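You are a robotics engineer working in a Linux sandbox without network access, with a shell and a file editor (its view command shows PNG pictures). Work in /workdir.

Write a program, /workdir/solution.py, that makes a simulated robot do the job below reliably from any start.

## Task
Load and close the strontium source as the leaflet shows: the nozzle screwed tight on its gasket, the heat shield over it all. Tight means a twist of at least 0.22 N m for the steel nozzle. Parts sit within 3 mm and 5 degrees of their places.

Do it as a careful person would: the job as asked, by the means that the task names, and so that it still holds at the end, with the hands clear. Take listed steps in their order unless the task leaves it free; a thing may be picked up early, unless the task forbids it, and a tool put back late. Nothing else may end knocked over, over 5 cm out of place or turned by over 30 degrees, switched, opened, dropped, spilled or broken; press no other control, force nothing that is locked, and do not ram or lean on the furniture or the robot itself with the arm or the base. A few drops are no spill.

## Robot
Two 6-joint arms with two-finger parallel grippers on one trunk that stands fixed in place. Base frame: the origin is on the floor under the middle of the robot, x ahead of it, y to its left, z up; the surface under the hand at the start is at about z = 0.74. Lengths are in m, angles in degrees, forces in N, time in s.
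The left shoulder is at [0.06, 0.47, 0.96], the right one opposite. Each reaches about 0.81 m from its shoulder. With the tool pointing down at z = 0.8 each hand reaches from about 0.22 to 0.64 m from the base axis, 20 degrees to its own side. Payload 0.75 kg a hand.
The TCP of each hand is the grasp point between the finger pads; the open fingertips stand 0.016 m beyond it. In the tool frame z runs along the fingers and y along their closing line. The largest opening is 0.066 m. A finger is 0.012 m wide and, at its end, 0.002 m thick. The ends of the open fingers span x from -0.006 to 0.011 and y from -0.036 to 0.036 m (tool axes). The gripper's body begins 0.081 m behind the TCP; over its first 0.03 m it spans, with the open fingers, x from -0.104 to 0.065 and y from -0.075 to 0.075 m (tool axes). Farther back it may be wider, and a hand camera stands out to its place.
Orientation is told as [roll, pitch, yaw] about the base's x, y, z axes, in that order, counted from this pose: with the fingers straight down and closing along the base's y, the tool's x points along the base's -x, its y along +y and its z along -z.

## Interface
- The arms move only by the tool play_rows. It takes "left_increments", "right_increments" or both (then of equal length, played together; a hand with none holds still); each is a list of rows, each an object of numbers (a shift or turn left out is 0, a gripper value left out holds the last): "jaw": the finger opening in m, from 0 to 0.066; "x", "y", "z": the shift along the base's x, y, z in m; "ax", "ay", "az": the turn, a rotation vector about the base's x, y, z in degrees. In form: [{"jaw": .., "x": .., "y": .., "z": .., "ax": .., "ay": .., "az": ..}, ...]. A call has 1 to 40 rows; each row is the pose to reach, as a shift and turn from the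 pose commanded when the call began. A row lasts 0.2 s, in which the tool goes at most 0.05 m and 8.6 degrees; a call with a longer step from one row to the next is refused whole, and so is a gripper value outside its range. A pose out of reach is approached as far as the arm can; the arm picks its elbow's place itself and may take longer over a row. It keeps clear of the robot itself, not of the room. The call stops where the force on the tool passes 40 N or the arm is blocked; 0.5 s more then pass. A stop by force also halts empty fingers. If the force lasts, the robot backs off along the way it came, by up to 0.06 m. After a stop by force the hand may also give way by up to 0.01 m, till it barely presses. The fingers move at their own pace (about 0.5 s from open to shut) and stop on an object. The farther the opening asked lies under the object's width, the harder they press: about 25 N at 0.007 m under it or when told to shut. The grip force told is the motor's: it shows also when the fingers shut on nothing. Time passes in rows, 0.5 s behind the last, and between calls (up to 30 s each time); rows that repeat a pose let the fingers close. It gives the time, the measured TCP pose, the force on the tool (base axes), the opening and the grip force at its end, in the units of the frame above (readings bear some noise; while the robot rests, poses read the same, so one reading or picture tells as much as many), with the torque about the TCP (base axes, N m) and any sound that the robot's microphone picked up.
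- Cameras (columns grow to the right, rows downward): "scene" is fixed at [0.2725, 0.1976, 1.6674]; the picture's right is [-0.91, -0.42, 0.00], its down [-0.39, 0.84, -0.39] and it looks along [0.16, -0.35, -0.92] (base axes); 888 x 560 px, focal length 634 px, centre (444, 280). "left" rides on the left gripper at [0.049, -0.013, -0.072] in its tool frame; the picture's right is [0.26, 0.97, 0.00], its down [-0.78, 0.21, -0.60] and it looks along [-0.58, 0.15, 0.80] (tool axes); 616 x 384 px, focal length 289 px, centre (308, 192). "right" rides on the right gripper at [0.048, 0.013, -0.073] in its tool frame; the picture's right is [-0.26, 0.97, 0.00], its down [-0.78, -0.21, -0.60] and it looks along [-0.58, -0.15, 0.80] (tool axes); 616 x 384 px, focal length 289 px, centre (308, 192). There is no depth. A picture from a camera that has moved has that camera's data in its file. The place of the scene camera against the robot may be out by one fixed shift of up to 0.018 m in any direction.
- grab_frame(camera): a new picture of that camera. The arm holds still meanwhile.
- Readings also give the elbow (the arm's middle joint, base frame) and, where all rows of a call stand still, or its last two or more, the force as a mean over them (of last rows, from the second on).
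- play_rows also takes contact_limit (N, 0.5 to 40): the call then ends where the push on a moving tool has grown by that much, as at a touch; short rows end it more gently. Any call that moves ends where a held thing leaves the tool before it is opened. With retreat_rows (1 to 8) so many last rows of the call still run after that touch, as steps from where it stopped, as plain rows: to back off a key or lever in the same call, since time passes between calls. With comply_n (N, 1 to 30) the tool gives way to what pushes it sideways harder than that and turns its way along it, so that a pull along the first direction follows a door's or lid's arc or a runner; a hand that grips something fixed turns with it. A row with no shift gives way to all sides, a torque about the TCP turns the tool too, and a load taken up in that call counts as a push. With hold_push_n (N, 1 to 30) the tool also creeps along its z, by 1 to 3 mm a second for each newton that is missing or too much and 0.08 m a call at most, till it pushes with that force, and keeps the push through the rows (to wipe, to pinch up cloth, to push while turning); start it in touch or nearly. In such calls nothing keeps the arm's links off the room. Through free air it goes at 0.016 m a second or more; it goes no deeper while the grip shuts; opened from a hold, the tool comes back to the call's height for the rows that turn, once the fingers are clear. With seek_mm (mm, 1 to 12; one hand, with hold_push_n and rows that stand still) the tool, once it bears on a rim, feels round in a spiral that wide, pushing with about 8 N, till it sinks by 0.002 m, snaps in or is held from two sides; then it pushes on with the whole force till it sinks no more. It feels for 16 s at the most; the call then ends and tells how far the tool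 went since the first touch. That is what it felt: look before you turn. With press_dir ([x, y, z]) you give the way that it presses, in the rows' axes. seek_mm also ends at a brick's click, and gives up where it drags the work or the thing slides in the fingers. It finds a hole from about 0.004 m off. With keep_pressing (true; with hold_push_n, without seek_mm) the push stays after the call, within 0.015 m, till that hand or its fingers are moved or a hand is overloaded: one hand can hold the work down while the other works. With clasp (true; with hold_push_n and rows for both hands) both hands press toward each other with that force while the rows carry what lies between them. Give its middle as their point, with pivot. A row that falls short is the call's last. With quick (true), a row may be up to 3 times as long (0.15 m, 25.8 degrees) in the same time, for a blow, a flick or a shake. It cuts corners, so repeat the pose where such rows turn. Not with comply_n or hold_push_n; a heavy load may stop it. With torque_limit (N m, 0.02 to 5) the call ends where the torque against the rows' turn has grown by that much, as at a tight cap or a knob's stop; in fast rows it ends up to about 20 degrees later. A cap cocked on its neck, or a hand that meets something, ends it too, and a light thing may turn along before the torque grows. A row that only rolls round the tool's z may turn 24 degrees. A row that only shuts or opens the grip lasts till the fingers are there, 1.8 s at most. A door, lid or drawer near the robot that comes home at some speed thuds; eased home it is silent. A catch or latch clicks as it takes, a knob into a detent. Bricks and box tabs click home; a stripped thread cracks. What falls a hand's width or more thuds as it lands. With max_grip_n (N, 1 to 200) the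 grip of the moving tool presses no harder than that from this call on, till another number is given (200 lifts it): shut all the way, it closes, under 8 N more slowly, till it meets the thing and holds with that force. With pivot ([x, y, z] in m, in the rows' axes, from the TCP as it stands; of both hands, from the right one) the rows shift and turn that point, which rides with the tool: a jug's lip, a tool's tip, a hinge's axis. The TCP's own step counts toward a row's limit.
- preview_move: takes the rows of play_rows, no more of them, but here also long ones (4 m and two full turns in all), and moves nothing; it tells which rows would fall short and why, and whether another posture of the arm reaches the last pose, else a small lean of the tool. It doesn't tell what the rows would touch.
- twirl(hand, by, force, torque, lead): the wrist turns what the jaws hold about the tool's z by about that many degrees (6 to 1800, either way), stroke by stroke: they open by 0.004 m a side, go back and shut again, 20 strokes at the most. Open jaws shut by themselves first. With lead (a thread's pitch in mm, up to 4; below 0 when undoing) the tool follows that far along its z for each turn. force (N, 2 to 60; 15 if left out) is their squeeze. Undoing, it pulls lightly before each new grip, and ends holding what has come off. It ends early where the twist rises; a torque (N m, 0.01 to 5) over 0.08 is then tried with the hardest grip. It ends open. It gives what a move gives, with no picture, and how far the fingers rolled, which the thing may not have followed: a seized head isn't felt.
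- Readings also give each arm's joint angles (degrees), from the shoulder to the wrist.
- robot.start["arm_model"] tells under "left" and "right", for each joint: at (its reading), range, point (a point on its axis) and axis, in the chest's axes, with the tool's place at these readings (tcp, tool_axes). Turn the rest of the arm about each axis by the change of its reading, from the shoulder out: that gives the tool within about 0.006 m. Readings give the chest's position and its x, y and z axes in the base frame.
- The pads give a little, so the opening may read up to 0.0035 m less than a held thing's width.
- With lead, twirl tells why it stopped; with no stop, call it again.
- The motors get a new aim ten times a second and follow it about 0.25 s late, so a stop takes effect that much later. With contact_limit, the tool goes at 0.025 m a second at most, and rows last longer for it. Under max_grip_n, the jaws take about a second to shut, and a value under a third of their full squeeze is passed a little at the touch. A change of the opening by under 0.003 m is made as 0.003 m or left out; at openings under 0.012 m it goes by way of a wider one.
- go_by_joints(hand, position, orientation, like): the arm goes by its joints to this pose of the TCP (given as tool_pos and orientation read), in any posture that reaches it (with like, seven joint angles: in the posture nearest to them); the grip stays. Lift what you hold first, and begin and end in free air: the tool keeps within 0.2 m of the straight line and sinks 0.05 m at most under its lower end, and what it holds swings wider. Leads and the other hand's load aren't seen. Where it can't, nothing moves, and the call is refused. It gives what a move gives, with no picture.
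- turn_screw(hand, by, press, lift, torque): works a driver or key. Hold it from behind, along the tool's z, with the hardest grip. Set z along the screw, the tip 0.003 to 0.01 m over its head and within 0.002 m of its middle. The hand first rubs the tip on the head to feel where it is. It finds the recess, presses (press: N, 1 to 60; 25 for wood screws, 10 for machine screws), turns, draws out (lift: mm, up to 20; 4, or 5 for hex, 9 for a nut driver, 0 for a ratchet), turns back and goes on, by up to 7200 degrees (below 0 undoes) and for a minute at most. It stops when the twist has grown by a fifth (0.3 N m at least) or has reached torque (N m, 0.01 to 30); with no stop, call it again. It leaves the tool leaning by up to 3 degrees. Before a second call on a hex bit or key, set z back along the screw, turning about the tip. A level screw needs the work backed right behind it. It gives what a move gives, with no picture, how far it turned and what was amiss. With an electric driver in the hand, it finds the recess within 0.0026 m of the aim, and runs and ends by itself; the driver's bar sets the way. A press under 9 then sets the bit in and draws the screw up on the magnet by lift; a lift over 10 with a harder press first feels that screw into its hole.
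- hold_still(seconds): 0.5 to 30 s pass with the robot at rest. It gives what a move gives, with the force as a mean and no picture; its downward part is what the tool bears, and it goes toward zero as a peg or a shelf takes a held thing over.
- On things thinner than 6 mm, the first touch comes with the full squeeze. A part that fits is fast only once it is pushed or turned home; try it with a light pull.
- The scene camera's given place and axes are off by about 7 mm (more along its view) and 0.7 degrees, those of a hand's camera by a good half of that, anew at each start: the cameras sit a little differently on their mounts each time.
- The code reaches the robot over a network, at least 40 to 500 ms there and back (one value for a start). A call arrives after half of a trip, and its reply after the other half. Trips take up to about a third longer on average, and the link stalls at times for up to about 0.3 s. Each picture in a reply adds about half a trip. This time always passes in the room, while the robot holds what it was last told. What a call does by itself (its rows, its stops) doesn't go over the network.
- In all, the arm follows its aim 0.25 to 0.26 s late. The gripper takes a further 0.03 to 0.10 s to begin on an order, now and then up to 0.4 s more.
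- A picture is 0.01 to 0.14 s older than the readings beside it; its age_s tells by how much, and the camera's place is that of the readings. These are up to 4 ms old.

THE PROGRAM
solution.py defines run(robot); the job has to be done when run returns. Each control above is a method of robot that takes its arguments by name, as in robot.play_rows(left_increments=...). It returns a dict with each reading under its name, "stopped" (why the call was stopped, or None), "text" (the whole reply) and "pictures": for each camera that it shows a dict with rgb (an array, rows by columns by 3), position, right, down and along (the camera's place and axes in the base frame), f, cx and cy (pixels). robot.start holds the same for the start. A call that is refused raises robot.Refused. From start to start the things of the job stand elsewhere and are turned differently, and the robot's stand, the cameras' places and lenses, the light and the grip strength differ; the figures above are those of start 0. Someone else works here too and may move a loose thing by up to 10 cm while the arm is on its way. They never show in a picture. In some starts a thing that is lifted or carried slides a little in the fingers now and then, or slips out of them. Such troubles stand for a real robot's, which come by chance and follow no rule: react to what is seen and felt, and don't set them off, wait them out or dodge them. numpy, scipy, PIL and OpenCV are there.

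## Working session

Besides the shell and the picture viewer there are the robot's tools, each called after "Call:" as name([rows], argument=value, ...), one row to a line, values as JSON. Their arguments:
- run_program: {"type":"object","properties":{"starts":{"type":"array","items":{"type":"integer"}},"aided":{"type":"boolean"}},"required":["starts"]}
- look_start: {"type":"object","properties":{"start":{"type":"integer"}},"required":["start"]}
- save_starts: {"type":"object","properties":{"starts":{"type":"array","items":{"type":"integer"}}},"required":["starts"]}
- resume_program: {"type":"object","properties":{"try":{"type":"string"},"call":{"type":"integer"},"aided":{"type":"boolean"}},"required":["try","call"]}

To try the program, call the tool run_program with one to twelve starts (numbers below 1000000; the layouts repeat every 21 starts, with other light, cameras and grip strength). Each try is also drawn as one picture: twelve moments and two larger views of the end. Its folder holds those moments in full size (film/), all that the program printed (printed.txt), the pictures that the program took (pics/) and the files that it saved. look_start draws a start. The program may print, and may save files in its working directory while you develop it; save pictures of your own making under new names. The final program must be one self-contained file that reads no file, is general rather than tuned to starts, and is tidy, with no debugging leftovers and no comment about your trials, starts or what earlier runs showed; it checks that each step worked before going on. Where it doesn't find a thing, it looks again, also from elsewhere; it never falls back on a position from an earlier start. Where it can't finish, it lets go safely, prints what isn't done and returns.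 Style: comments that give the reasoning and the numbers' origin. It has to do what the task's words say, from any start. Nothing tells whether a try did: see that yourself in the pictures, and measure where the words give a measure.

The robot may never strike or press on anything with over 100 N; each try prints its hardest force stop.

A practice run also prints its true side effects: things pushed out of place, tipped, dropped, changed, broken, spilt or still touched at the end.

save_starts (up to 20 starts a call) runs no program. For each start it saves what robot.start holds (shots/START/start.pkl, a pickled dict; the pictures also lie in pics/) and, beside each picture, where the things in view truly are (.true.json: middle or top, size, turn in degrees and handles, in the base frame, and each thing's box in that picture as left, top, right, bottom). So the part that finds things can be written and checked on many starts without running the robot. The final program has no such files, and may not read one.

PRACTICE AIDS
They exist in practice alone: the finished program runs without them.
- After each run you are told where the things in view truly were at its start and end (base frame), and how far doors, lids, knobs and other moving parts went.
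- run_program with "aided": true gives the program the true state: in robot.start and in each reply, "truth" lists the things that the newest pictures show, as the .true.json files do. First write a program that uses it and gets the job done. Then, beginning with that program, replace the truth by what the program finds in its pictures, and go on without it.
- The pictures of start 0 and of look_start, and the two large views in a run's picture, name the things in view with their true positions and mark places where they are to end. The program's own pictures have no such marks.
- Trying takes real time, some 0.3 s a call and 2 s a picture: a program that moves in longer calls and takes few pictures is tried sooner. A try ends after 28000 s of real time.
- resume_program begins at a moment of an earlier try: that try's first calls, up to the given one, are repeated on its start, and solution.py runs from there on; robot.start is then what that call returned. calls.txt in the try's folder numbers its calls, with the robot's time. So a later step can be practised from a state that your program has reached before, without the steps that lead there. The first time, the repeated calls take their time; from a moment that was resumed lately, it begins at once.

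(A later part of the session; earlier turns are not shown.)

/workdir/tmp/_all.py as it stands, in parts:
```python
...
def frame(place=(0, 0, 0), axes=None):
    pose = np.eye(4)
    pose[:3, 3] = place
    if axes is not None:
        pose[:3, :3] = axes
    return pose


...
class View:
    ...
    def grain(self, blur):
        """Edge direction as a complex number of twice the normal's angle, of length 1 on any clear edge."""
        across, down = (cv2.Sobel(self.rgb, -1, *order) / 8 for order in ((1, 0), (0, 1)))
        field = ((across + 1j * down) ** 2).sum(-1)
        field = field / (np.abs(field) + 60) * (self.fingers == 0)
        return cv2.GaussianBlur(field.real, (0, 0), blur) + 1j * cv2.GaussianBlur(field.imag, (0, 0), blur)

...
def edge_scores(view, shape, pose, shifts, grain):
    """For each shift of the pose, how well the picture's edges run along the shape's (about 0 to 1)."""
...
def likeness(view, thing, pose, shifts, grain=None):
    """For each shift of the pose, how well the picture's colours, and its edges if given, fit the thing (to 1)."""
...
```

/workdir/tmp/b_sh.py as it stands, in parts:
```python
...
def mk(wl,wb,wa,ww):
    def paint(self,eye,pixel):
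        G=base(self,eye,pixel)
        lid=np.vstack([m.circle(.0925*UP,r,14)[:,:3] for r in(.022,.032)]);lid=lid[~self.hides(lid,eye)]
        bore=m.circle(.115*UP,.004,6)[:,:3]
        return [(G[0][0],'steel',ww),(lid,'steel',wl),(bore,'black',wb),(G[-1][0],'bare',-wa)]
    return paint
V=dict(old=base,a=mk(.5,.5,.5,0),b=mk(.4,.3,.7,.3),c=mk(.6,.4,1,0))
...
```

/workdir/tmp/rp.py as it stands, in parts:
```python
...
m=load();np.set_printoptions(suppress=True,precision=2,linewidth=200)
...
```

```bash
cd /workdir; cat src/e_parts.py src/d_calib.py
```

```text
# ------------------------------------------------------------------- parts

# The point between the finger pads that is laid on a part's axis: their middle, 4 mm behind the tips.
PINCH = np.array([4.4, 0, 11]) * MM
# The value of max_grip_n that lifts the limit. Nozzle, shield and gasket get it; the slim parts need only 15 N.
FULL_GRIP = 200


class Part:
    """A turned part. Its frame lies in the middle of the end that goes down, with z along its axis.

    sections: (from, to, radius, colour) in mm, measured in calibrated close-ups.
    rings: further circles on its ends, as (height, radius).
    hold: (height, width) of the place where the fingers take it.
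    rest: how it is laid out for the job, as (height over the mat, whether it lies).
    """

    least_score = 0.4                            # of a close fit: a part gets 0.47 or more, other things less

    def __init__(self, name, sections, rings, hold, rest=(0, False)):
        self.name = name
        self.sections = [(low * MM, high * MM, radius * MM, colour) for low, high, radius, colour in sections]
        self.rings = np.array(rings).reshape(-1, 2) * MM
        self.grip_height, self.grip_width = np.array(hold) * MM
        self.length = self.sections[-1][1]
        self.radius = max(section[2] for section in self.sections)
        self.key = max(self.sections, key=lambda section: section[2])     # the stoutest section
        # The colour that must not be round it: most parts have the mat there, gasket and slug their black stands.
        self.apart = self.key[3] if self.key[3] in ("copper", "olive") else "bare"
        self.grip_force = FULL_GRIP if self.radius > 12 * MM else 15
        self.rests = {rest}                      # all the ways in which it may be resting
        self.pose = None                         # where it was last seen at rest
        self.score = 0                           # how well the scene camera made it out there
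        self.not_at = []                         # places where a close look did not find it
        self.handled = False

    def handle(self):
        """Once the fingers have been at it, it may also stand or lie on the mat."""
        self.handled, self.not_at = True, []
        self.rests |= {(0, False), (0, self.length > self.radius)}

    def dismiss(self):
        """Something else was taken for it, or it has been moved: it is to be looked for elsewhere."""
        self.not_at.append(self.middle(self.pose))
        self.pose = None

    def middle(self, pose):
        """The middle of the stoutest section."""
        return carry(pose, (self.key[0] + self.key[1]) / 2 * UP)

    def attitudes(self, lying):
        """The poses in which it stands or lies at the origin."""
        return [self.lying(azimuth) for azimuth in np.arange(0, 360, 15) * DEG] if lying else [np.eye(4)]

    def lying(self, azimuth):
        """Its pose when it lies at the origin with its upper end toward the azimuth."""
        return frame(self.radius * UP, about_z(azimuth) @ about_y(np.pi / 2)) @ frame(-self.middle(np.eye(4)))

    def hold(self, lean):
        """Its pose in the tool frame when the fingers take it at this lean from its axis."""
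        return invert(frame(self.grip_height * UP, tool_axes(0, lean)) @ frame(-PINCH))

    def spare_holds(self):
        """Further holds, which only serve to get it out of a tight place."""
        return []

    def width(self, hold):
        """The fingers' opening at this hold."""
        return self.grip_width

    def hides(self, points, eye):
        return np.any([behind(points, eye, radius - 0.1 * MM, low + 0.05 * MM, high - 0.05 * MM)
                       for low, high, radius, _ in self.sections], axis=0)

    def shape(self, eye):
        rows = [circle(height * UP, radius, 20) for height, radius in self.rings]
        for low, high, radius, colour in self.sections:
            change = WARM if colour in ("red", "copper") else ANY
            count = int(np.clip(radius / (0.35 * MM), 10, 50))
            rows += [circle(low * UP, radius, count), circle(high * UP, radius, count, change),
                     flanks(eye, radius, low, high, int(np.clip((high - low) / (2 * MM), 1, 20)), change)]
        rows = np.vstack(rows)
        return rows[~self.hides(rows[:, :3], eye)]

    def paint(self, eye, pixel):
        """Groups of points (points, colour, weight) that should show a colour, or with a weight below 0 should not."""
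        groups, (_, _, _, main) = [], self.key
        for low, high, radius, colour in self.sections:
            side = np.vstack([circle((low + (high - low) * share) * UP, radius, 12) for share in (0.2, 0.5, 0.8)])
            points = [side[(unit(eye - side[:, :3]) * side[:, 6:9]).sum(1) > 0.3, :3]]
            for height in (low, high):
                inner = max([ring for at, ring in self.rings if at == height], default=0.4 * radius)
                points.append(circle(height * UP, (inner + radius) / 2, 12)[:, :3])
            points = np.vstack(points)
            points = points[~self.hides(points, eye)]
            if len(points) > 3:
                groups.append((points, colour, 1.0 if colour == main else 0.3))
        rows = self.shape(eye)[::2]
        sight = unit(rows[:, :3] - eye)
        points = rows[:, :3] + unit(np.cross(sight, np.cross(rows[:, 6:9], sight))) * max(3 * pixel, 0.25 * self.radius)
        points = points[~self.hides(2 * points - eye, eye)]
        total = sum(weight for _, _, weight in groups)
        groups = [(points, colour, weight / total) for points, colour, weight in groups] + [(points, self.apart, -1.5)]
        # Only the brass tip tells the nozzle's two ends apart: it must show at one, and not at the other.
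        for low, high, radius, colour in self.sections:
            if colour == "brass":
                for weight, heights in ((1, np.linspace(low, high, 3)), (-1, self.key[1] - np.linspace(low, high, 3) + 1 * MM)):
                    points = np.vstack([circle(height * UP, 0.6 * radius, 6)[:, :3] for height in heights])
                    shown = ~behind(points, eye, self.key[2], *self.key[:2])
                    groups.append((points[shown], colour, 0.7 * weight * shown.mean()))
        return groups

    def credit(self, views, pose):
        """How far a fit of its outline at this pose is to be believed."""
        return 1

    def snagged(self):
        """Its attitudes when it sticks on the way into its seat."""
        return [np.eye(4)]

    def balls(self):
        """Balls (place, radius) that fill the part."""
        return np.array([[0, 0, height, radius] for low, high, radius, _ in self.sections
                         for height in np.linspace(min(low + radius, (low + high) / 2), max(high - radius, (low + high) / 2), 3)])

    def posts(self):
        """Upright cylinders (x, y, radius, top) that cover the part where it stands or lies."""
        if self.pose[2, 2] > 0.9:
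            return [[*self.pose[:2, 3], radius, self.pose[2, 3] + high] for _, high, radius, _ in self.sections]
        return [[*carry(self.pose, ball[:3])[:2], ball[3], carry(self.pose, ball[:3])[2] + ball[3]] for ball in self.balls()]


class Nozzle(Part):
    """It lies on its side, so a neighbour may leave no room for a finger beside its middle."""

    BARREL = 39.2 * MM                           # its length without the brass tip

    def spare_holds(self):
        """Nearer to either end, or by the two end faces, with the fingertips 5 mm short of the brass tip."""
        along = [self.hold(lean) @ frame(shift * MM * UP) for lean in np.arange(-135, 136, 15) * DEG for shift in (-6, 8, 16)]
        ends = [frame([13.5 * MM, 0, self.BARREL / 2], about_y(-np.pi / 2) @ about_z(roll)) for roll in (-np.pi / 2, np.pi / 2)]
        return along + [invert(pinch @ frame(-PINCH)) for pinch in ends]

    def width(self, hold):
        return self.BARREL if abs(hold[1, 2]) > 0.7 else self.grip_width


class Ring(Part):
    """A flat ring. Its edges are rounded, so only its outer and inner silhouettes are sharp."""

    least_score = 0.55                           # it gets over 0.65, but other round things up to 0.5

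    def shape(self, eye):
        rows = []
        for radius, side in ((self.radius, 1), (self.rings[0, 1], -1)):
            wall = circle((0, 0, 0), radius, 40)
            wall[:, 6:9] *= side
            facing = ((eye - wall[:, :3]) * wall[:, 6:9]).sum(1) > 0
            wall[:, 2] = np.where(facing == (eye[2] > 0), 0, self.length)
            rows.append(wall)
        return np.vstack(rows)

    def credit(self, views, pose):
        """The steel neck has the same outline, so a pose counts only as far as copper shows there.
        Glare tells nothing either way."""
        points = carry(pose, circle(self.length / 2 * UP, (self.radius + self.rings[0, 1]) / 2, 48)[:, :3])
        over = points + 3 * MM * UP              # a false fit sinks into the neck, which would hide the points themselves
        orange, dull = (sum(view.pick(view.project(points[view.shows(over)]), view.colours[colour]).sum() for view in views)
                        for colour in ("orange", "dull"))
        return min((orange + 5) / (orange + dull + 5) / 0.75, 1)

    def snagged(self):
        """Its attitudes when it may hang on the crucible's rim, which it does at up to 30 degrees."""
        return [np.eye(4)] + [frame(axes=turn(tilt * level(azimuth)))
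                              for tilt in (14 * DEG, 28 * DEG) for azimuth in np.arange(0, 360, 20) * DEG]


class Plate:
    """A flat rectangle of one colour, given by its middle and half of each side."""

    def __init__(self, middle, half_width, half_length, colour, margin):
        self.middle, self.halves = np.array(middle), np.array([half_width, half_length])
        self.colour, self.margin = colour, margin

    def shape(self, eye):
        along = np.linspace(-0.9, 0.9, 14)[:, None]
        return np.vstack([edge(self.middle + side * out + along * run, unit(run), unit(side * out), ANY)
                          for out, run in (self.halves, self.halves[::-1]) for side in (-1, 1)])

    def paint(self, eye, pixel):
        rows = self.shape(eye)
        return [(rows[:, :3] + side * self.margin * rows[:, 6:9], self.colour, weight)
                for side, weight in ((-0.6, 1.0), (1.0, -1.0))]


# The leaflet is a card tent: half its depth, half its length and its height. Its frame lies on the table
# under the ridge, with x pointing away from the robot; the lower half of its front is looked for.
LEAFLET = np.array([0.0965, 0.21, 0.265])
LEAFLET_FRONT = Plate(LEAFLET * [-0.75, 0, 0.25], LEAFLET * [0.25, 0, 0.25], LEAFLET * [0, 1, 0], "bare", 0.012)
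# The loading block's top. The slug stands 4 mm over the table in a hole 57 mm from the block's middle.
BLOCK_TOP = Plate(22 * MM * UP, (0, 21 * MM, 0), (76 * MM, 0, 0), "black", 0.012)
SLUG_HOLE = np.array([57, 0, 4]) * MM
# The gasket lies 18 mm over the table on the shoulder of its peg.
PEG, PEG_SHOULDER = Part("peg", [(0, 4.5, 24, "black"), (4.5, 18, 11.3, "black")], [], (0, 0)), 18 * MM


def likeness(view, thing, pose, shifts, grain=None):
    """For each shift of the pose, how well the picture's colours, and its edges if given, fit the thing (to 1)."""
    scores = np.zeros(len(shifts))
    for points, colour, weight in thing.paint(carry(invert(pose), view.eye), norm(pose[:3, 3] - view.eye) / view.focal):
        if len(points):
            scores += weight * view.pick(view.project(carry(pose, points) + shifts[:, None]), view.colours[colour]).mean(1)
    return scores if grain is None else (scores + edge_scores(view, thing.shape, pose, shifts, grain)) / 2


def spots(view, colours, size, centre, reach, allowed):
    """The places, on the level of the centre, where a patch of this radius and the first colour stands out
    most from the second colour."""
    line = np.arange(-reach, reach, size / 3)
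    places = np.stack(np.meshgrid(line, line, [0.0]), -1)[:, :, 0] + centre
    inner, outer = (view.pick(view.project(places), view.colours[colour]).astype(np.float32) for colour in colours)
    contrast = (cv2.GaussianBlur((inner + outer) / 2, (0, 0), 1.8) - cv2.GaussianBlur(outer, (0, 0), 5)).ravel()
    places = places.reshape(-1, 3)
    kept = np.flatnonzero((contrast > 0.03) & (norm(places - centre) < reach))
    kept = [index for batch in np.array_split(kept, len(kept) // 5000 + 1) for index in batch[allowed(places[batch])]]
    return places[kept][peaks(places[kept], contrast[kept], 1.5 * size, 16)] if kept else []


def best_match(view, thing, poses, reach, grain):
    """The best (score, pose) of a thing within a level shift of one of these poses."""
    found = []
    for pose in poses:
        shifts = grid(reach, reach / 4)
        scores = likeness(view, thing, pose, shifts)
        found.append((scores.max(), shifted(pose, shifts[scores.argmax()])))
    finer = []
    for _, pose in sorted(found, key=lambda match: -match[0])[:4]:
        shifts = grid(reach / 2, reach / 12)
        scores = likeness(view, thing, pose, shifts, grain)
        finer.append((scores.max(), shifted(pose, shifts[scores.argmax()])))
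    return max(finer, key=lambda match: match[0])


def find_part(view, part, centre, reach, lying, allowed):
    """Matches (score, pose) of a part that stands or lies on the level of the centre."""
    low, high, radius, colour = part.key
    attitudes = part.attitudes(lying)
    height = radius if lying else max(high - radius, (low + high) / 2)
    grain = view.grain(np.clip(0.08 * radius / norm(centre - view.eye) * view.focal, 1, 2.5))
    return [best_match(view, part, [shifted(pose, place - height * UP) for pose in attitudes], 0.5 * radius + 3 * MM, grain)
            for place in spots(view, (colour, part.apart), radius, centre + height * UP, reach, allowed)]


def best_fit(views, part, poses, shifts, spread, colours=True):
    """The best (score, fit) of a part in close views, starting from these poses and shifts.

    spread: a function that gives the covariance of a pose. colours: whether the part has the mat behind it.
    The score is the mean of the likeness and the fit's share.
    """
    grains = [view.grain(2.0) for view in views]

    def likings(pose, shifts):
        """The scores by the edges alone, and by edges and colours."""
        edges = np.mean([edge_scores(view, part.shape, pose, shifts, grain) for view, grain in zip(views, grains)], axis=0)
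        if not colours:
            return [edges]
        # Some lights make a stand look like its part, so the colours can only speak for a pose, not against it.
        return [edges, (edges + np.mean([np.maximum(likeness(view, part, pose, shifts), 0) for view in views], axis=0)) / 2]

    starts = []
    for scores in np.swapaxes([likings(pose, shifts) for pose in poses], 0, 1):
        found = [(row[index], shifted(pose, shifts[index])) for pose, row in zip(poses, scores) for index in peaks(shifts, row, 4 * MM, 4)]
        found = sorted(found, key=lambda match: -match[0])[:60]
        starts += [pose for _, pose in sorted(found, key=lambda match: -match[0] * part.credit(views, match[1]))[:8]]
    fits = [fit_shape(views, part.shape, pose, spread(pose)) for pose in starts]
    # A pose that is mostly hidden must not win with the few edges that it has left.
    enough = 1 + 0.8 * np.median([sum(len(outline(view, part.shape, pose)[0]) for view in views) for pose in poses])
    scores = [(fit.share + likings(fit.pose, np.zeros((1, 3)))[-1][0]) / 2 * min(fit.count / enough, 1) * part.credit(views, fit.pose)
              for fit in fits]
    return max(scores), fits[np.argmax(scores)]


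def fit_resting(views, part, place, reach):
    """The (score, fit) of a part whose middle lies within a level shift of a place, in any way that it may rest."""
    poses = [shifted(pose, [*(place - part.middle(pose))[:2], TABLE + height])
             for height, lying in part.rests for pose in part.attitudes(lying)]

    def spread(pose):
        swing = 8 * DEG if tilt_of(pose) > 45 * DEG else 0.1 * DEG
        return spread_about(pose, frame(part.middle(pose)), [5 * MM, 5 * MM, 1.2 * MM, 0.3 * DEG, 0.3 * DEG, swing])

    pixel = norm(place - views[-1].eye) / views[-1].focal
    return best_fit(views, part, poses, grid(reach, (3 if len(poses) < 5 else 5) * pixel), spread)


def fit_held(views, part, hold, slide, swing):
    """The (score, fit) of a part in the hand whose camera took the last view.

    Midway between the fingers, it may slide along their faces and swing about their closing line.
    """
    tool = views[-1].tool
    pinch, hold = tool @ frame(PINCH), shifted(hold, carry(hold, part.grip_height * UP) * [0, -1, 0])
    poses = [pinch @ frame(axes=about_y(angle)) @ frame(-PINCH) @ hold for angle in np.arange(-swing, swing + DEG, 3 * DEG)]
    shifts = grid(slide, 1.2 * MM)[:, [0, 2, 1]] @ tool[:3, :3].T
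    sigmas = [4 * MM, 0.8 * MM, 4 * MM, 2 * DEG, 6 * DEG, 2 * DEG]
    return best_fit(views, part, poses, shifts, lambda pose: spread_about(pose, pinch, sigmas), colours=False)


def fit_seated(views, part, seat, low, high):
    """The (score, fit) of a part that sticks in its seat, between these heights over its proper place."""
    middle = (low + high) / 2
    poses = [shifted(seat.pose, middle * UP) @ attitude for attitude in (part.snagged() if low > 0 else [np.eye(4)])]
    # The fit of the flat gasket at home must keep its height, or it sinks onto the lines of the thread below.
    height = 2 * MM if low > 0 else min(2 * MM, part.length / 5)
    gate, sigmas = frame(seat.at(seat.gate)), [0.5 * MM, 0.5 * MM, height, 2 * DEG, 2 * DEG, 0.1 * DEG]
    return best_fit(views, part, poses, np.outer(np.arange(low, high + MM / 2, MM) - middle, UP),
                    lambda pose: spread_about(pose, gate, sigmas), colours=False)


def find_leaflet(view, source):
    """It stands behind the source and faces the robot, give or take 30 degrees."""
    shifts, found = grid(0.24, 0.008), []
    for angle in np.arange(-30, 31, 3) * DEG:
        pose = frame([source[0, 3] + 0.28, source[1, 3], TABLE], about_z(angle))
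        scores = likeness(view, LEAFLET_FRONT, pose, shifts)
        found.append((scores.max(), shifted(pose, shifts[scores.argmax()])))
    pose = max(found, key=lambda match: match[0])[1]
    return best_match(view, LEAFLET_FRONT, [pose @ frame(axes=about_z(k * DEG)) for k in (-2, -1, 0, 1, 2)], 0.012, view.grain(1.5))


def find_block(view, slug, centre, reach, allowed):
    """The loading block's (score, pose), turned so that the slug is at the end that its x axis points to."""
    grain, turns = view.grain(1.2), [about_z(angle) for angle in np.arange(0, 180, 6) * DEG]
    matches = [best_match(view, BLOCK_TOP, [frame(place - BLOCK_TOP.middle, axes) for axes in turns], 0.035, grain)
               for place in spots(view, ("black", "bare"), 0.035, centre + BLOCK_TOP.middle, reach, allowed)]
    if not matches:
        return 0, None
    score, pose = max(matches, key=lambda match: match[0])
    score, pose = best_match(view, BLOCK_TOP, [pose @ frame(axes=about_z(k * DEG)) for k in (-3, -1, 1, 3)], 0.012, grain)
    ends = [pose, pose @ frame(axes=about_z(np.pi))]
    return score, max(ends, key=lambda end: best_match(view, slug, [end @ frame(SLUG_HOLE)], 0.008, grain)[0])


def make_parts():
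    heater = [(0, 32, 3.75, "steel"), (32, 47, 6, "red")]
    return [Part("first heater", heater, [], (40, 12)),
            Part("second heater", heater, [], (40, 12)),
            Part("crucible", [(0, 47.3, 9, "white")], [(47.3, 6.1)], (41, 18)),
            Part("slug", [(0, 53.2, 5.9, "olive")], [(54.2, 4.9)], (48, 12), (SLUG_HOLE[2], False)),
            Ring("gasket", [(0, 1.7, 13.25, "copper")], [(1.7, 9.55), (0, 9.55)], (1.5, 26.5), (PEG_SHOULDER, False)),
            Nozzle("nozzle", [(0, 37, 17.5, "steel"), (39.2, 44, 4.4, "brass")], [(0, 13.6), (10.3, 17.5), (39.2, 15.6)],
                   (26, 35), (0, True)),
            Part("shield", [(0, 92.5, 38.2, "steel"), (92.5, 115, 14, "steel")], [(115, 8.8)], (103, 28))]


# ------------------------------------------------------------- calibration

# How far the joints may be from their readings (one sigma): the wrist's rolls are off the most.
ZERO_SPREAD = np.array([1.5, 1.0, 1.0, 3.0, 2.0, 4.0]) * DEG
MOUNT_SPREAD = np.array([4 * MM] * 3 + [0.25 * DEG] * 3)
# The source's height is known; the scene camera tells its place and turn only roughly.
SOURCE_SPREAD = np.array([0.03, 0.03, 0.5 * MM, 10 * DEG])


class Calibration:
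    """Finds the joints' offsets, the cameras' mounts and the source's pose from views of source and fingers."""

    def __init__(self, arms, source):
        self.arms, self.sights = arms, []
        self.source = source
        self.values = np.r_[source[:2, 3], BODY_TOP, bearing(source[:3, 0]), np.zeros(24)]
        self.expected = self.values.copy()

    def add(self, view, fit, fingers=False):
        spin = np.kron(np.eye(2), view.pose[:3, :3].T)
        # The readings' rounding and the joints' creep add about 0.2 mm and 0.08 degrees to each view.
        spread = np.linalg.inv(spin @ fit.information @ spin.T + np.eye(6)) + np.diag([0.2 * MM] * 3 + [0.08 * DEG] * 3) ** 2
        self.sights.append((view.arm, None if fingers else view.joints, invert(view.pose) @ fit.pose,
                            np.linalg.cholesky(np.linalg.inv(spread)).T))

    def unpack(self, values):
        parts = {arm: values[4 + 12 * k:16 + 12 * k] for k, arm in enumerate(self.arms)}
        return frame(values[:3], about_z(values[3])), parts

    def misses(self, values):
        source, parts = self.unpack(values)
        from_tool = {arm: invert(nudged(arm.given_mount, part[6:])) for arm, part in parts.items()}
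        rows = []
        for arm, joints, seen, white in self.sights:
            in_tool = np.eye(4) if joints is None else invert(forward(arm.name, joints + parts[arm][:6])) @ source
            rows.append(white @ gap(seen, from_tool[arm] @ in_tool))
        return np.concatenate(rows)

    def solve(self):
        """Gauss-Newton steps, in which views that disagree with the rest count less and less."""
        prior = np.diag(np.r_[SOURCE_SPREAD, ZERO_SPREAD, MOUNT_SPREAD, ZERO_SPREAD, MOUNT_SPREAD] ** -2.0)
        for tolerance in (1e3, 30, 6, 3, 3):
            miss = self.misses(self.values)
            slope = np.array([self.misses(self.values + step) - miss for step in np.eye(28) * 1e-6]).T / 1e-6
            weight = 1 / (1 + (miss / tolerance) ** 2)
            self.values = self.values - np.linalg.solve(slope.T * weight @ slope + prior,
                                                        slope.T * weight @ miss + prior @ (self.values - self.expected))
        self.source, parts = self.unpack(self.values)
        for arm, part in parts.items():
            arm.zero, arm.mount = part[:6], nudged(arm.given_mount, part[6:])
```

```bash
cd /workdir; cat src/c_vision.py; cat tmp/b_sh.py
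```

```text
# ------------------------------------------------------------------ vision

# A finger in the tool frame, with y counted from its inner face; fitted to hand-camera pictures at several
# openings. Its outline there is made of three straight edges (start, direction, length, way out): the ridge
# on the camera's side, the tip and the far edge of the inner face. Two convex pieces cover all of it.
FINGER_EDGES = [((9.6, 2.3, 13.5), (0.2, 0.43, -1), 20, (0.3, 1, 0.3)), ((1, 0, 15.1), (1, 0, 0), 7, (0, 0, 1)),
                ((-1, 0.1, 13.5), (-0.35, 0.1, -1), 34, (-1, 0, 0))]
FINGER_PIECES = [np.array(piece) * MM for piece in (
    [(0, 0, 15.1), (9.3, 0, 15.1), (9.3, 1.9, 15.1), (0, 1.9, 15.1),
     (22, 6, -50), (22, 30, -50), (-23, 6, -50), (-23, 30, -50)],
    [(x, y, z) for x, z in ((18, -30), (26, -42), (29, -52), (25, -62), (-25, -62)) for y in (6, 33)])]
FINGER_PLANES = [ConvexHull(piece).equations for piece in FINGER_PIECES]


class View:
    """A picture with its camera's pose; that of a hand camera follows the arm's calibration."""

    def __init__(self, picture, arm=None):
        self.rgb = cv2.GaussianBlur(np.asarray(picture["rgb"], np.float32), (0, 0), 0.6)
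        self.focal = picture["f"]
        # The given centre counts from the picture's corner, an index from the first pixel's middle.
        self.centre = np.array([picture["cx"], picture["cy"]]) - 0.5
        self.size = np.array(self.rgb.shape[1::-1])
        self.pose = frame(picture["position"], Rotation.from_matrix(
            np.array([picture["right"], picture["down"], picture["along"]]).T).as_matrix())
        self.arm = arm
        self.screens = []                        # functions that tell which points other things hide from an eye
        self.fingers = np.zeros(self.rgb.shape[:2], np.uint8)
        self.maps = {}                           # the colours, worked out once for all copies of the view
        if arm:
            self.joints, self.width = inverse(arm.name, self.pose @ invert(arm.given_mount)), arm.width
            self.refresh()

    def refresh(self):
        """Take over the arm's present calibration, and mask its fingers."""
        self.tool = self.arm.pose_at(self.joints)
        self.pose = self.tool @ self.arm.mount
        self.fingers[:] = 0
        for bit, side in ((1, -1), (2, 1)):
            mask = np.zeros_like(self.fingers)
            for piece in FINGER_PIECES:
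                corners = self.project(carry(self.tool, (piece + [0, self.width / 2, 0]) * [1, side, 1]))
                cv2.fillConvexPoly(mask, cv2.convexHull(np.round(corners).astype(np.int32)), bit)
            self.fingers |= cv2.dilate(mask, np.ones((5, 5), np.uint8))

    def moved(self, motion):
        """The same picture with its camera's pose corrected."""
        view = copy.copy(self)
        view.pose = motion @ self.pose
        if self.arm:
            view.tool = motion @ self.tool
        return view

    @property
    def eye(self):
        return self.pose[:3, 3]

    def project(self, points):
        seen = (np.asarray(points) - self.eye) @ self.pose[:3, :3]
        return seen[..., :2] / np.maximum(seen[..., 2:], 1e-3) * self.focal + self.centre

    def ray(self, pixels):
        flat = (np.asarray(pixels, float) - self.centre) / self.focal
        return np.concatenate([flat, np.ones_like(flat[..., :1])], -1) @ self.pose[:3, :3].T

    def on_level(self, pixels, height):
        ray = self.ray(pixels)
        return self.eye + ray * ((height - self.eye[2]) / np.minimum(ray[..., 2:], -1e-3))

    def shows(self, points):
        """Which points lie in the picture and not behind a finger or a screen."""
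        pixels = self.project(points)
        clear = ((pixels > 3) & (pixels < self.size - 4)).all(-1)
        if self.arm:
            covered = self.pick(pixels, self.fingers)
            across = carry(invert(self.tool), points)[..., 1]
            for bit, side in ((1, -1), (2, 1)):
                outside = np.maximum(side * across, side * self.arm.mount[1, 3]) > self.width / 2
                clear &= ~(outside & (covered & bit > 0))
        for hides in self.screens:
            clear &= ~hides(points, self.eye)
        return clear

    def sample(self, pixels, image=None):
        image = self.rgb if image is None else image
        where = [pixels[..., 1], pixels[..., 0]]
        if image.ndim == 2:
            return map_coordinates(image, where, order=1, mode="nearest")
        return np.stack([self.sample(pixels, image[..., k]) for k in range(image.shape[2])], -1)

    def pick(self, pixels, image):
        """The nearest pixels' values, zero outside the picture."""
        index = np.clip(pixels + 0.5, 0, self.size - 1).astype(np.int32)
        return image[index[..., 1], index[..., 0]] * (np.abs(pixels - index).max(-1) < 1)

    def grain(self, blur):
        """Edge direction as a complex number of twice the normal's angle, of length 1 on any clear edge."""
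        across, down = (cv2.Sobel(self.rgb, -1, *order) / 8 for order in ((1, 0), (0, 1)))
        field = ((across + 1j * down) ** 2).sum(-1)
        field = field / (np.abs(field) + 60) * (self.fingers == 0)
        return cv2.GaussianBlur(field.real, (0, 0), blur) + 1j * cv2.GaussianBlur(field.imag, (0, 0), blur)

    @property
    def colours(self):
        """How well each pixel fits each colour (0 to 1). The green mat tells the light's cast and strength."""
        if self.maps:
            return self.maps
        red, green, blue = np.moveaxis(np.log(self.rgb + 4), -1, 0)
        warmth, blueness = red - green, blue - green
        mat = (warmth < min(np.percentile(warmth, 4) + 0.12, -0.03)) & (blueness < -0.05) & (green > 3.7)
        if mat.sum() < 500:
            mat = warmth <= np.percentile(warmth, 4)
        # In white light the mat has 0.3 less red and 0.25 less blue than green, on this log scale.
        warmth, blueness = warmth - np.median(warmth[mat]) - 0.3, blueness - np.median(blueness[mat]) - 0.25
        light = green - np.median(green[mat])

        def ramp(value, zero, one):
            return np.clip((value - zero) / (one - zero), 0, 1)

        bare = ramp(warmth, -0.2, -0.1)
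        grey = bare * ramp(warmth, 0.3, 0.15) * ramp(blueness, -0.6, -0.4)
        glare = ramp(self.rgb[..., 0], 225, 245)     # polished copper that mirrors a lamp shows white
        orange = ramp(warmth, 0.1, 0.25) * ramp(blueness + 0.3 * warmth, -0.05, -0.2)
        maps = {"bare": bare, "red": ramp(warmth, 0.3, 0.7) * ramp(blueness + 0.3 * warmth, -0.3, -0.1),
                "orange": orange, "dull": (1 - orange) * ramp(self.rgb[..., 0], 220, 190), "copper": np.maximum(orange, glare),
                "brass": ramp(warmth, -0.15, 0) * ramp(blueness, -0.4, -0.65), "white": grey * ramp(light, -0.1, 0.3),
                "steel": grey * ramp(light, -0.6, -0.25), "olive": grey * ramp(light, -0.55, -0.15),
                "black": grey * ramp(light, -0.1, -0.4)}
        # Patches much larger than the nozzle's tip or the gasket are the yellow tape, paper or the source.
        for colour, size in (("brass", 14 * MM), ("copper", 40 * MM)):
            _, patch, boxes, _ = cv2.connectedComponentsWithStats((maps[colour] > 0.1).astype(np.uint8))
            maps[colour] = maps[colour] * (boxes[:, 2:4].max(1) < 12 + size * self.focal / (self.eye[2] - TABLE))[patch]
        self.maps.update({colour: fit * (self.fingers == 0) for colour, fit in maps.items()})
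        return self.maps


# How the colour changes across an edge, going outward. ANY takes whichever change is strongest.
ANY = (0.0, 0.0, 0.0)
DARK = (0.58, 0.58, 0.58)
BRIGHT = (-0.58, -0.58, -0.58)
WARM = (-1.0, 0.5, 0.5)


def edge(points, along, outward, change):
    """Samples of an edge, a row each: place, direction of the edge, way out of the thing, colour change."""
    return np.hstack([np.broadcast_to(part, np.shape(points)) for part in (points, along, outward, change)])


def circle(centre, radius, count, change=ANY):
    angle = (np.arange(count) + 0.5) * 2 * np.pi / count
    out = np.c_[np.cos(angle), np.sin(angle), np.zeros(count)]
    return edge(np.asarray(centre) + radius * out, np.cross(UP, out), out, change)


def flanks(eye, radius, low, high, count, change=ANY):
    """The two lines where the sight grazes an upright cylinder."""
    if norm(eye[:2]) < radius * 1.05:
        return np.zeros((0, 12))
    heights = (low + (high - low) * (np.arange(count) + 0.5) / count)[:, None] * UP
    outs = [level(bearing(eye) + side * np.arccos(radius / norm(eye[:2]))) for side in (-1, 1)]
    return np.vstack([edge(heights + radius * out, UP, out, change) for out in outs])


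def behind(points, eye, radius, low, high, centre=(0, 0)):
    """Which points an upright cylinder hides from the eye."""
    sight = eye - points
    start = points[..., :2] - centre
    rise = np.where(np.abs(sight[..., 2]) < 1e-9, 1e-9, sight[..., 2])
    ends = np.clip([(low - points[..., 2]) / rise, (high - points[..., 2]) / rise], 0, 1)
    first, last = ends.min(0), ends.max(0)
    nearest = np.clip(-(start * sight[..., :2]).sum(-1) / ((sight[..., :2] ** 2).sum(-1) + 1e-12), first, last)
    return (last > first + 1e-4) & (norm(start + nearest[..., None] * sight[..., :2]) < radius)


def outline(view, shape, pose):
    """A shape's visible edge samples in a view: points in the base frame, pixels, outward normals, changes."""
    rows = shape(carry(invert(pose), view.eye))
    points = carry(pose, rows[:, :3])
    pixels = view.project(points)
    along = unit(view.project(points + rows[:, 3:6] @ pose[:3, :3].T * 1e-4) - pixels)
    normals = np.c_[along[:, 1], -along[:, 0]]
    out = view.project(points + rows[:, 6:9] @ pose[:3, :3].T * 1e-4) - pixels
    normals *= np.where((out * normals).sum(1) < 0, -1, 1)[:, None]
    keep = view.shows(points)
    return points[keep], pixels[keep], normals[keep], rows[keep, 9:]


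def find_edges(view, pixels, normals, changes, reach):
    """How far along its normal each sample's edge lies (pixels), and whether there is one."""
    steps = np.arange(-reach - 1, reach + 1.01, 0.5)
    colours = view.sample(pixels[:, None] + steps[:, None] * normals[:, None])
    slope, steps = colours[:, 2:] - colours[:, :-2], steps[1:-1]
    score = np.where(changes.any(1)[:, None], (slope * changes[:, None]).sum(-1), norm(slope))
    peak = np.zeros_like(score)
    peak[:, 1:-1] = score[:, 1:-1] * (score[:, 1:-1] >= np.maximum(score[:, 2:], score[:, :-2]))
    best = np.clip((peak * np.exp(-0.5 * (steps / reach) ** 2)).argmax(1), 1, len(steps) - 2)
    index = np.arange(len(pixels))
    before, top, after = (score[index, best + k] for k in (-1, 0, 1))
    offset = steps[best] + 0.25 * (before - after) / np.minimum(before - 2 * top + after, -1e-6)
    return offset, peak[index, best] > 5      # grain alone changes by less than 5 grey levels a pixel


def edge_scores(view, shape, pose, shifts, grain):
    """For each shift of the pose, how well the picture's edges run along the shape's (about 0 to 1)."""
    points, _, normals, _ = outline(view, shape, pose)
    if not len(points):
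        return np.zeros(len(shifts))
    facing = (normals[:, 0] - 1j * normals[:, 1]) ** 2
    return np.concatenate([(view.pick(view.project(points + part[:, None]), grain) * facing).real.mean(1)
                           for part in np.array_split(shifts, len(shifts) // 2000 + 1)])


def peaks(places, scores, apart, count):
    """The indices of the best scores whose places lie well apart."""
    scores, best = np.array(scores), []
    while len(best) < count and np.isfinite(scores.max()):
        best.append(scores.argmax())
        scores[norm(places - places[best[-1]]) < apart] = -np.inf
    return best


def grid(radius, step):
    """Level shifts that fill a disc."""
    line = np.arange(-np.ceil(radius / step), np.ceil(radius / step) + 1) * step
    shifts = np.stack(np.meshgrid(line, line, [0.0]), -1).reshape(-1, 3)
    return shifts[norm(shifts) <= radius + 1e-9]


class Fit:
    """A fitted pose, its information matrix, and the share of the shape's edges found where they belong."""

    def __init__(self, pose, information, share, count):
        self.pose, self.information, self.share, self.count = pose, information, share, count

    @property
    def place(self):
        return self.pose[:3, 3]


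def fit_shape(views, shape, pose, spread, reaches=(6, 4, 3, 2, 2), expected=None):
    """Move a shape until its edges lie on those of the pictures.

    spread: how far each of the six parts of the pose may be from the expected pose (one sigma).
    """
    expected = pose if expected is None else expected
    prior = np.diag(1 / np.square(spread)) if np.ndim(spread) == 1 else np.linalg.inv(spread)
    for reach in reaches:
        slopes, offsets, total = [np.zeros((0, 6))], [np.zeros(0)], 0
        for view in views:
            points, pixels, normals, changes = outline(view, shape, pose)
            if len(points):
                offset, found = find_edges(view, pixels, normals, changes, reach)
                pull = np.stack([((view.project(points + step) - pixels) * normals).sum(1)
                                 for step in np.eye(3) * 1e-5], 1) / 1e-5
                slopes.append(np.hstack([pull, np.cross(points - pose[:3, 3], pull)])[found])
                offsets.append(offset[found])
                total += len(points)
        slope, offset = np.vstack(slopes), np.concatenate(offsets)
        # Neighbouring samples share their errors, so each counts as if it were a pixel or more off.
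        sigma, step, away = max(1.0, reach / 2), np.zeros(6), gap(expected, pose)
        for scale in (reach, reach / 2, reach / 4, reach / 4, reach / 4):
            weight = 1 / (1 + ((offset - slope @ step) / scale) ** 2) / sigma ** 2
            information = slope.T * weight @ slope
            step = np.linalg.solve(information + prior, slope.T * weight @ offset - prior @ away)
        pose = nudged(pose, step)
    good = (np.abs(offset - slope @ step) < 0.8).sum()
    return Fit(pose, information, good / max(total, 1), total)


def finger_shape(width):
    rows = []
    for start, direction, length, outward in FINGER_EDGES:
        points = (np.array(start) + np.outer(np.linspace(0, length, 4 + length // 2), direction)) * MM + [0, width / 2, 0]
        for mirror in ([1, -1, 1], [1, 1, 1]):
            rows.append(edge(points * mirror, unit(np.multiply(direction, mirror)), np.multiply(outward, mirror), ANY))
    return lambda eye: np.vstack(rows)


def unmasked(view):
    view = copy.copy(view)
    view.fingers = np.zeros_like(view.fingers)
    return view


def find_mount(views):
    """A hand camera's rough pose in the tool frame, from views of the empty fingers.

    It sits up to 9 mm across its line of sight and 16 mm along it from its given place. At any one opening
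    other edges of the fingers fit nearly as well as their outline, so the views must be at several.
    """
    shifts = np.vstack([grid(10 * MM, 0.8 * MM) + depth * MM * UP for depth in range(-16, 17)])
    scores = sum(edge_scores(view, finger_shape(view.width), view.tool, shifts @ view.pose[:3, :3].T, view.grain(1.5))
                 for view in map(unmasked, views))
    return views[0].arm.mount @ frame(-shifts[scores.argmax()])


def fit_fingers(view):
    """Fit the empty fingers in a hand camera's view; the fit's pose is the tool's."""
    return fit_shape([unmasked(view)], finger_shape(view.width), view.tool, [2 * MM] * 3 + [0.4 * DEG] * 3, (4, 3, 2, 2))


# ------------------------------------------------------------------ source
# Sizes measured in calibrated hand-camera pictures. The source's frame lies in the middle of the
# copper body's top face, its y axis through the two heater holes.

BODY_RADIUS, BODY_HEIGHT, BODY_TOP = 35 * MM, 36.3 * MM, TABLE + 74 * MM
NECK_RADIUS, NECK_HEIGHT, BORE_RADIUS = 13.35 * MM, 14.2 * MM, 9.2 * MM
HOLES = np.array([[0, -27.25, 0], [0, 27.25, 0]]) * MM
FLANGE_RADIUS = 51.5 * MM
SCREWS = np.array([(x, y, 0) for x in (-51, 51) for y in (-51, 51)]) * MM      # in the corners of the base plate
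DOTS = np.array([46 * MM * level(k * np.pi / 4) - BODY_HEIGHT * UP for k in range(8)])


def source_shape(eye, marks=True):
    """The source's edges; without its marks (holes and dots) it looks the same however it is turned."""
    foot = circle(-BODY_HEIGHT * UP, BODY_RADIUS, 50, WARM)
    flange = np.vstack([circle(-BODY_HEIGHT * UP, FLANGE_RADIUS, 40)] + [circle(dot, 3 * MM, 8, DARK) for dot in DOTS if marks])
    rows = np.vstack([circle((0, 0, 0), BODY_RADIUS, 60), foot[((eye - foot[:, :3]) * foot[:, 6:9]).sum(1) > 0],
                      flanks(eye, BODY_RADIUS, -BODY_HEIGHT, 0, 6, WARM),
                      flange[~behind(flange[:, :3], eye, BODY_RADIUS + 1.5 * MM, -BODY_HEIGHT, 0)]]
                     + [circle(hole, 4.05 * MM, 10, DARK) for hole in HOLES if marks])
    rows = rows[~behind(rows[:, :3], eye, NECK_RADIUS + 1.5 * MM, 0, NECK_HEIGHT)]
    return np.vstack([rows, circle(NECK_HEIGHT * UP, NECK_RADIUS, 24), circle(NECK_HEIGHT * UP, BORE_RADIUS, 18, DARK)])


def plain_source_shape(eye):
    return source_shape(eye, marks=False)


def source_turn(view, pose):
    """Turn the source's pose about its axis until the two holes and the flange's dots fall on dark spots."""
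    grey = view.rgb.mean(-1)
    size = 3 * MM / norm(pose[:3, 3] - view.eye) * view.focal
    spots = cv2.GaussianBlur(grey, (0, 0), size * 0.5) - cv2.GaussianBlur(grey, (0, 0), size * 1.5)

    def darkness(angle):
        turned = pose @ frame(axes=about_z(angle))
        eye, marks = carry(invert(turned), view.eye), np.vstack([HOLES, HOLES, DOTS])
        marks = marks[~behind(marks, eye, BODY_RADIUS, -BODY_HEIGHT, 0) & ~behind(marks, eye, NECK_RADIUS, 0, NECK_HEIGHT)]
        return view.sample(view.project(carry(turned, marks)), spots).sum()

    return pose @ frame(axes=about_z(min(np.arange(-90, 90, 1.5) * DEG, key=darkness)))


def first_source_fit(view, pose):
    """Fit the source in a view whose camera may still be centimetres and several degrees off."""
    sight = pose[:3, 3] - view.eye
    across = grid(0.06, 0.008 * norm(sight)) @ view.pose[:3, :3].T
    shifts = np.vstack([across + sight * farther for farther in np.arange(-0.15, 0.16, 0.03)])
    scores = edge_scores(view, plain_source_shape, pose, shifts, view.grain(2.0))
    fits = []
    for index in peaks(shifts, scores, 0.008, 8):
        start = fit_shape([view], plain_source_shape, shifted(pose, shifts[index]), [0.01] * 3 + [4 * DEG] * 3,
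                          (6, 5, 4, 3)).pose
        fits.append(fit_shape([view], source_shape, source_turn(view, start), [0.01] * 3 + [5 * DEG] * 3))
    return max(fits, key=lambda fit: fit.share)


def source_from_above(view):
    """Find the source in the scene picture, anywhere that the hands can work."""
    red, green, blue = np.moveaxis(view.rgb, -1, 0)
    copper = np.clip((red - green) / (red + 20) / 0.25, 0, 1) * np.clip(((red - blue) / (red + 20) - 0.3) / 0.2, 0, 1)
    grain, best = view.grain(1.0), []
    for tile in grid(0.3, 0.08) + [0.47, 0, BODY_TOP]:
        shifts = grid(0.06, 2 * MM)
        scores = edge_scores(view, plain_source_shape, frame(tile), shifts, grain)
        ring = circle(tile, 25 * MM, 16)[:, :3]
        scores += 0.3 * view.pick(view.project(ring + shifts[:, None]), copper).mean(1)
        best.append((scores.max(), tile + shifts[scores.argmax()]))
    score, place = max(best, key=lambda found: found[0])
    return source_turn(view, frame(place)), score
from rp import *
import types,cv2
base=m.Part.paint
def mk(wl,wb,wa,ww):
    def paint(self,eye,pixel):
        G=base(self,eye,pixel)
        lid=np.vstack([m.circle(.0925*UP,r,14)[:,:3] for r in(.022,.032)]);lid=lid[~self.hides(lid,eye)]
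        bore=m.circle(.115*UP,.004,6)[:,:3]
        return [(G[0][0],'steel',ww),(lid,'steel',wl),(bore,'black',wb),(G[-1][0],'bare',-wa)]
    return paint
V=dict(old=base,a=mk(.5,.5,.5,0),b=mk(.4,.3,.7,.3),c=mk(.6,.4,1,0))
def views():
    s,c,K=runlog('018_start42');J=job_at(s,c,K,566)
    for a in J.arms: a.joints=a.joints_for(m.PARKED[a.name])
    for n in (568,575,581,587,593):
        cam=c[n-1][1]['camera']
        v=m.View(picture(c,n)).moved(m.frame(J.scene_error)) if cam=='scene' else viewof(m,J.A,c,n)
        yield '42:%d'%n,J,v,np.array([.614,-.069])
        for a in J.arms: a.joints=a.joints_for(m.PARKED[a.name])
    for i,S,L,T in pickle.load(open('sh.pkl','rb')):
        s=pickle.load(open(f'/workdir/shots/{i}/start.pkl','rb'));v=m.View(s['pictures']['scene']);J=m.Job(types.SimpleNamespace(start=s));J.room.source,J.room.leaflet=S,L
        t=[t for t in T if t['name']=='heat shield']
        if t and J.room.screened(v,J.shield).shows(np.array(t[0]['centre'])[None]+.04*UP)[0]: yield i,J,v,np.array(t[0]['centre'][:2])
R={k:[] for k in V}
for k,(tag,J,v,xy) in enumerate(views()):
    if k%2!=int(sys.argv[1]): continue
    S=J.shield;v=J.room.screened(v,S);c0=np.r_[J.room.source[:2,3],.74];g=v.grain(np.clip(.08*S.radius/m.norm(c0-v.eye)*v.focal,1,2.5));out=[]
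    sh=m.grid(.45,.005);P=c0+sh;ok=J.room.on_mat(P,-.04)&(m.norm(sh)>.08)&(J.room.over_leaflet(P)>0);sh=sh[ok]
    for name,f in V.items():
        S.paint=types.MethodType(f,S)
        sc=m.likeness(v,S,m.frame(c0),sh)
        ms=[m.best_match(v,S,[m.frame(c0+sh[j])],.012,g) for j in m.peaks(sh,sc,.04,6)]
        tr=max([a for a,b in ms if m.norm(b[:2,3]-xy)<.035],default=0);fa=max([a for a,b in ms if m.norm(b[:2,3]-xy)>.045],default=0)
        R[name].append((tr,fa));out.append('%s %.2f/%.2f'%(name,tr,fa))
    if isinstance(tag,str) or min(r[-1][0]-r[-1][1] for r in R.values())<.12: print(tag,*out,flush=True)
for k,r in R.items(): r=np.array(r);print(k,len(r),'true',np.percentile(r[:,0],[0,10,50]),'false',np.percentile(r[:,1],[50,90,100]),'margin',np.percentile(r[:,0]-r[:,1],[0,10,50]))
```

```bash
cd /workdir/tmp; cat rp.py ed.py; python3 - <<'E'
s=open('b_sh.py').read()
s=s.replace("V=dict(old=base,a=mk(.5,.5,.5,0),b=mk(.4,.3,.7,.3),c=mk(.6,.4,1,0))","V=dict(old=base,a=mk(.5,.5,.5,0),b=mk(.4,.3,.7,.3),d=mk(.7,.3,.5,0),e=mk(.6,.2,.6,.2))")
s=s.replace("    for name,f in V.items():\n        S.paint","    ed=m.edge_scores(v,S.shape,m.frame(c0),sh,v.grain(2.0))\n    for name,f in V.items():\n        S.paint")
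s=s.replace("sc=m.likeness(v,S,m.frame(c0),sh)","sc=m.likeness(v,S,m.frame(c0),sh)+2*ed")
open('b_sh2.py','w').write(s)
E
(timeout 550 python3 b_sh2.py 0 > o0.txt 2>&1 & timeout 550 python3 b_sh2.py 1 > o1.txt 2>&1; wait); cat o0.txt o1.txt
```

```text
"""Rebuild a Job at a call of a logged run (state from the last snapshot)."""
import sys,time; sys.path.insert(0,'/workdir')
from dev import *
m=load();np.set_printoptions(suppress=True,precision=2,linewidth=200)
MM,DEG,UP=m.MM,m.DEG,m.UP
class R: pass
def restore(m,J,st):
    P={p.name:p for p in J.parts}
    for a,x in zip(J.arms,st['arms']):
        for k in('zero','aim','jaw','mount','given_mount','hold'): setattr(a,k,x[k])
        a.adrift=x.get('adrift',True);'adrift' in x and vars(a.friction).update(x['fr']);a.part=P.get(x['part'])
    for p,x in zip(J.parts,st['parts']): vars(p).update(x)
    J.room.source,J.room.leaflet,J.scene_error=st['source'],st['leaflet'],st['err']
    J.room.stands={P[k]:v for k,v in st['stands'].items()};J.seated=[P[k] for k in st['seated']]
def job_at(s,c,K,call):
    r=R();r.start=s;J=m.Job(r)
    S=[k for k in K if k['tag']=='state'];S=[k for k in S if k['call']<=call] or S[:1]
    restore(m,J,pickle.loads(S[-1]['extra']))
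    o=next(o for _,_,o in c[call-1::-1] if 'left_width' in o)
    for a in J.arms: a.take(o)
    J.A={a.name:a for a in J.arms};J.P={p.name:p for p in J.parts}
    return J
def kept_view(J,c,k):
    n=max(i+1 for i in range(k['call']) if c[i][0]=='grab_frame' and c[i][1]['camera']==k['arm'])
    v=viewof(m,J.A,c,n);J.A[k['arm']].joints=v.joints.copy();return v.moved(k['pose']@m.invert(v.pose))
def truths(c,call,part):
    return [t for x in c[max(call-2,0):call] for t in x[2].get('truth',[]) if t['name'].endswith(part.name.split()[-1]) and 'centre' in t][::-1]
def world_off(J):
    y=J.room.source[1,3];return np.array([.475,min([.165,.065,.015,-.085,-.035,.115,-.135,-.185,.215],key=lambda v:abs(v-y)),.8145])-J.room.source[:3,3]
RUNS=sorted(f.split("/")[-2] for f in glob.glob("/workdir/runs/0[1-9]*/log.pkl") if "016_" not in f and "011_" not in f and "013_" not in f)
def sub(f, a, b, n=1):
    p='/workdir/src/'+f; s=open(p).read()
    assert s.count(a)>=1, ('missing', a[:60])
    assert n!=1 or s.count(a)==1, ('many', a[:60])
    open(p,'w').write(s.replace(a,b))
def between(f, a, z, b):
    p='/workdir/src/'+f; s=open(p).read()
    i=s.index(a); j=s.index(z,i)
    open(p,'w').write(s[:i]+b+s[j:])
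42:568 old 0.19/0.04 a 0.52/0.34 b 0.41/0.27 d 0.52/0.36 e 0.45/0.33
42:581 old 0.09/0.18 a 0.52/0.34 b 0.40/0.26 d 0.52/0.35 e 0.45/0.31
42:593 old 0.09/0.18 a 0.49/0.34 b 0.38/0.23 d 0.49/0.34 e 0.43/0.28
21 old 0.32/0.23 a 0.41/0.39 b 0.35/0.21 d 0.40/0.39 e 0.37/0.30
23 old 0.51/0.51 a 0.66/0.40 b 0.62/0.20 d 0.64/0.31 e 0.62/0.29
25 old 0.00/0.21 a 0.47/0.31 b 0.36/0.20 d 0.44/0.29 e 0.39/0.28
30 old 0.24/0.27 a 0.46/0.34 b 0.37/0.19 d 0.42/0.28 e 0.37/0.25
58 old 0.37/0.39 a 0.56/0.37 b 0.49/0.32 d 0.55/0.45 e 0.51/0.45
67 old 0.00/0.32 a 0.41/0.29 b 0.29/0.25 d 0.38/0.30 e 0.32/0.30
73 old 0.07/0.24 a 0.45/0.27 b 0.36/0.17 d 0.43/0.29 e 0.38/0.27
86 old 0.35/0.33 a 0.57/0.42 b 0.50/0.32 d 0.58/0.35 e 0.54/0.38
90 old 0.35/0.38 a 0.57/0.37 b 0.50/0.27 d 0.56/0.36 e 0.51/0.32
99 old 0.36/0.33 a 0.63/0.34 b 0.58/0.23 d 0.63/0.30 e 0.60/0.29
old 41 true [0.   0.09 0.57] false [0.31 0.43 0.51] margin [-0.32 -0.09  0.22]
a 41 true [0.41 0.47 0.64] false [0.34 0.4  0.5 ] margin [0.02 0.15 0.29]
b 41 true [0.29 0.37 0.6 ] false [0.25 0.33 0.36] margin [0.04 0.15 0.34]
d 41 true [0.38 0.44 0.64] false [0.32 0.38 0.45] margin [0.01 0.14 0.33]
e 41 true [0.32 0.39 0.62] false [0.3  0.38 0.45] margin [0.02 0.11 0.31]
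42:575 old 0.00/0.21 a 0.00/0.37 b 0.00/0.25 d 0.00/0.37 e 0.00/0.30
42:587 old 0.15/0.08 a 0.51/0.30 b 0.41/0.25 d 0.51/0.33 e 0.45/0.30
0 old 0.30/0.25 a 0.46/0.39 b 0.40/0.25 d 0.45/0.32 e 0.42/0.32
12 old 0.00/0.29 a 0.00/0.27 b 0.00/0.20 d 0.00/0.30 e 0.00/0.25
20 old 0.46/0.26 a 0.38/0.32 b 0.38/0.23 d 0.41/0.33 e 0.41/0.29
31 old 0.33/0.25 a 0.49/0.31 b 0.44/0.25 d 0.47/0.31 e 0.44/0.28
59 old 0.43/0.24 a 0.42/0.34 b 0.40/0.22 d 0.46/0.32 e 0.44/0.29
63 old 0.29/0.24 a 0.35/0.32 b 0.35/0.24 d 0.39/0.33 e 0.39/0.29
94 old 0.30/0.28 a 0.55/0.33 b 0.47/0.23 d 0.52/0.31 e 0.48/0.29
100 old 0.27/0.22 a 0.35/0.32 b 0.31/0.18 d 0.38/0.30 e 0.36/0.27
107 old 0.62/0.54 a 0.69/0.33 b 0.66/0.24 d 0.67/0.30 e 0.66/0.44
109 old 0.32/0.27 a 0.33/0.34 b 0.37/0.21 d 0.41/0.29 e 0.42/0.28
old 41 true [0.   0.29 0.55] false [0.29 0.37 0.54] margin [-0.29  0.05  0.22]
a 41 true [0.   0.35 0.65] false [0.33 0.39 0.43] margin [-0.37  0.03  0.29]
b 41 true [0.   0.37 0.62] false [0.24 0.32 0.45] margin [-0.25  0.15  0.32]
d 41 true [0.   0.41 0.66] false [0.32 0.37 0.49] margin [-0.37  0.08  0.32]
e 41 true [0.   0.41 0.64] false [0.29 0.37 0.52] margin [-0.3  0.1  0.3]
```

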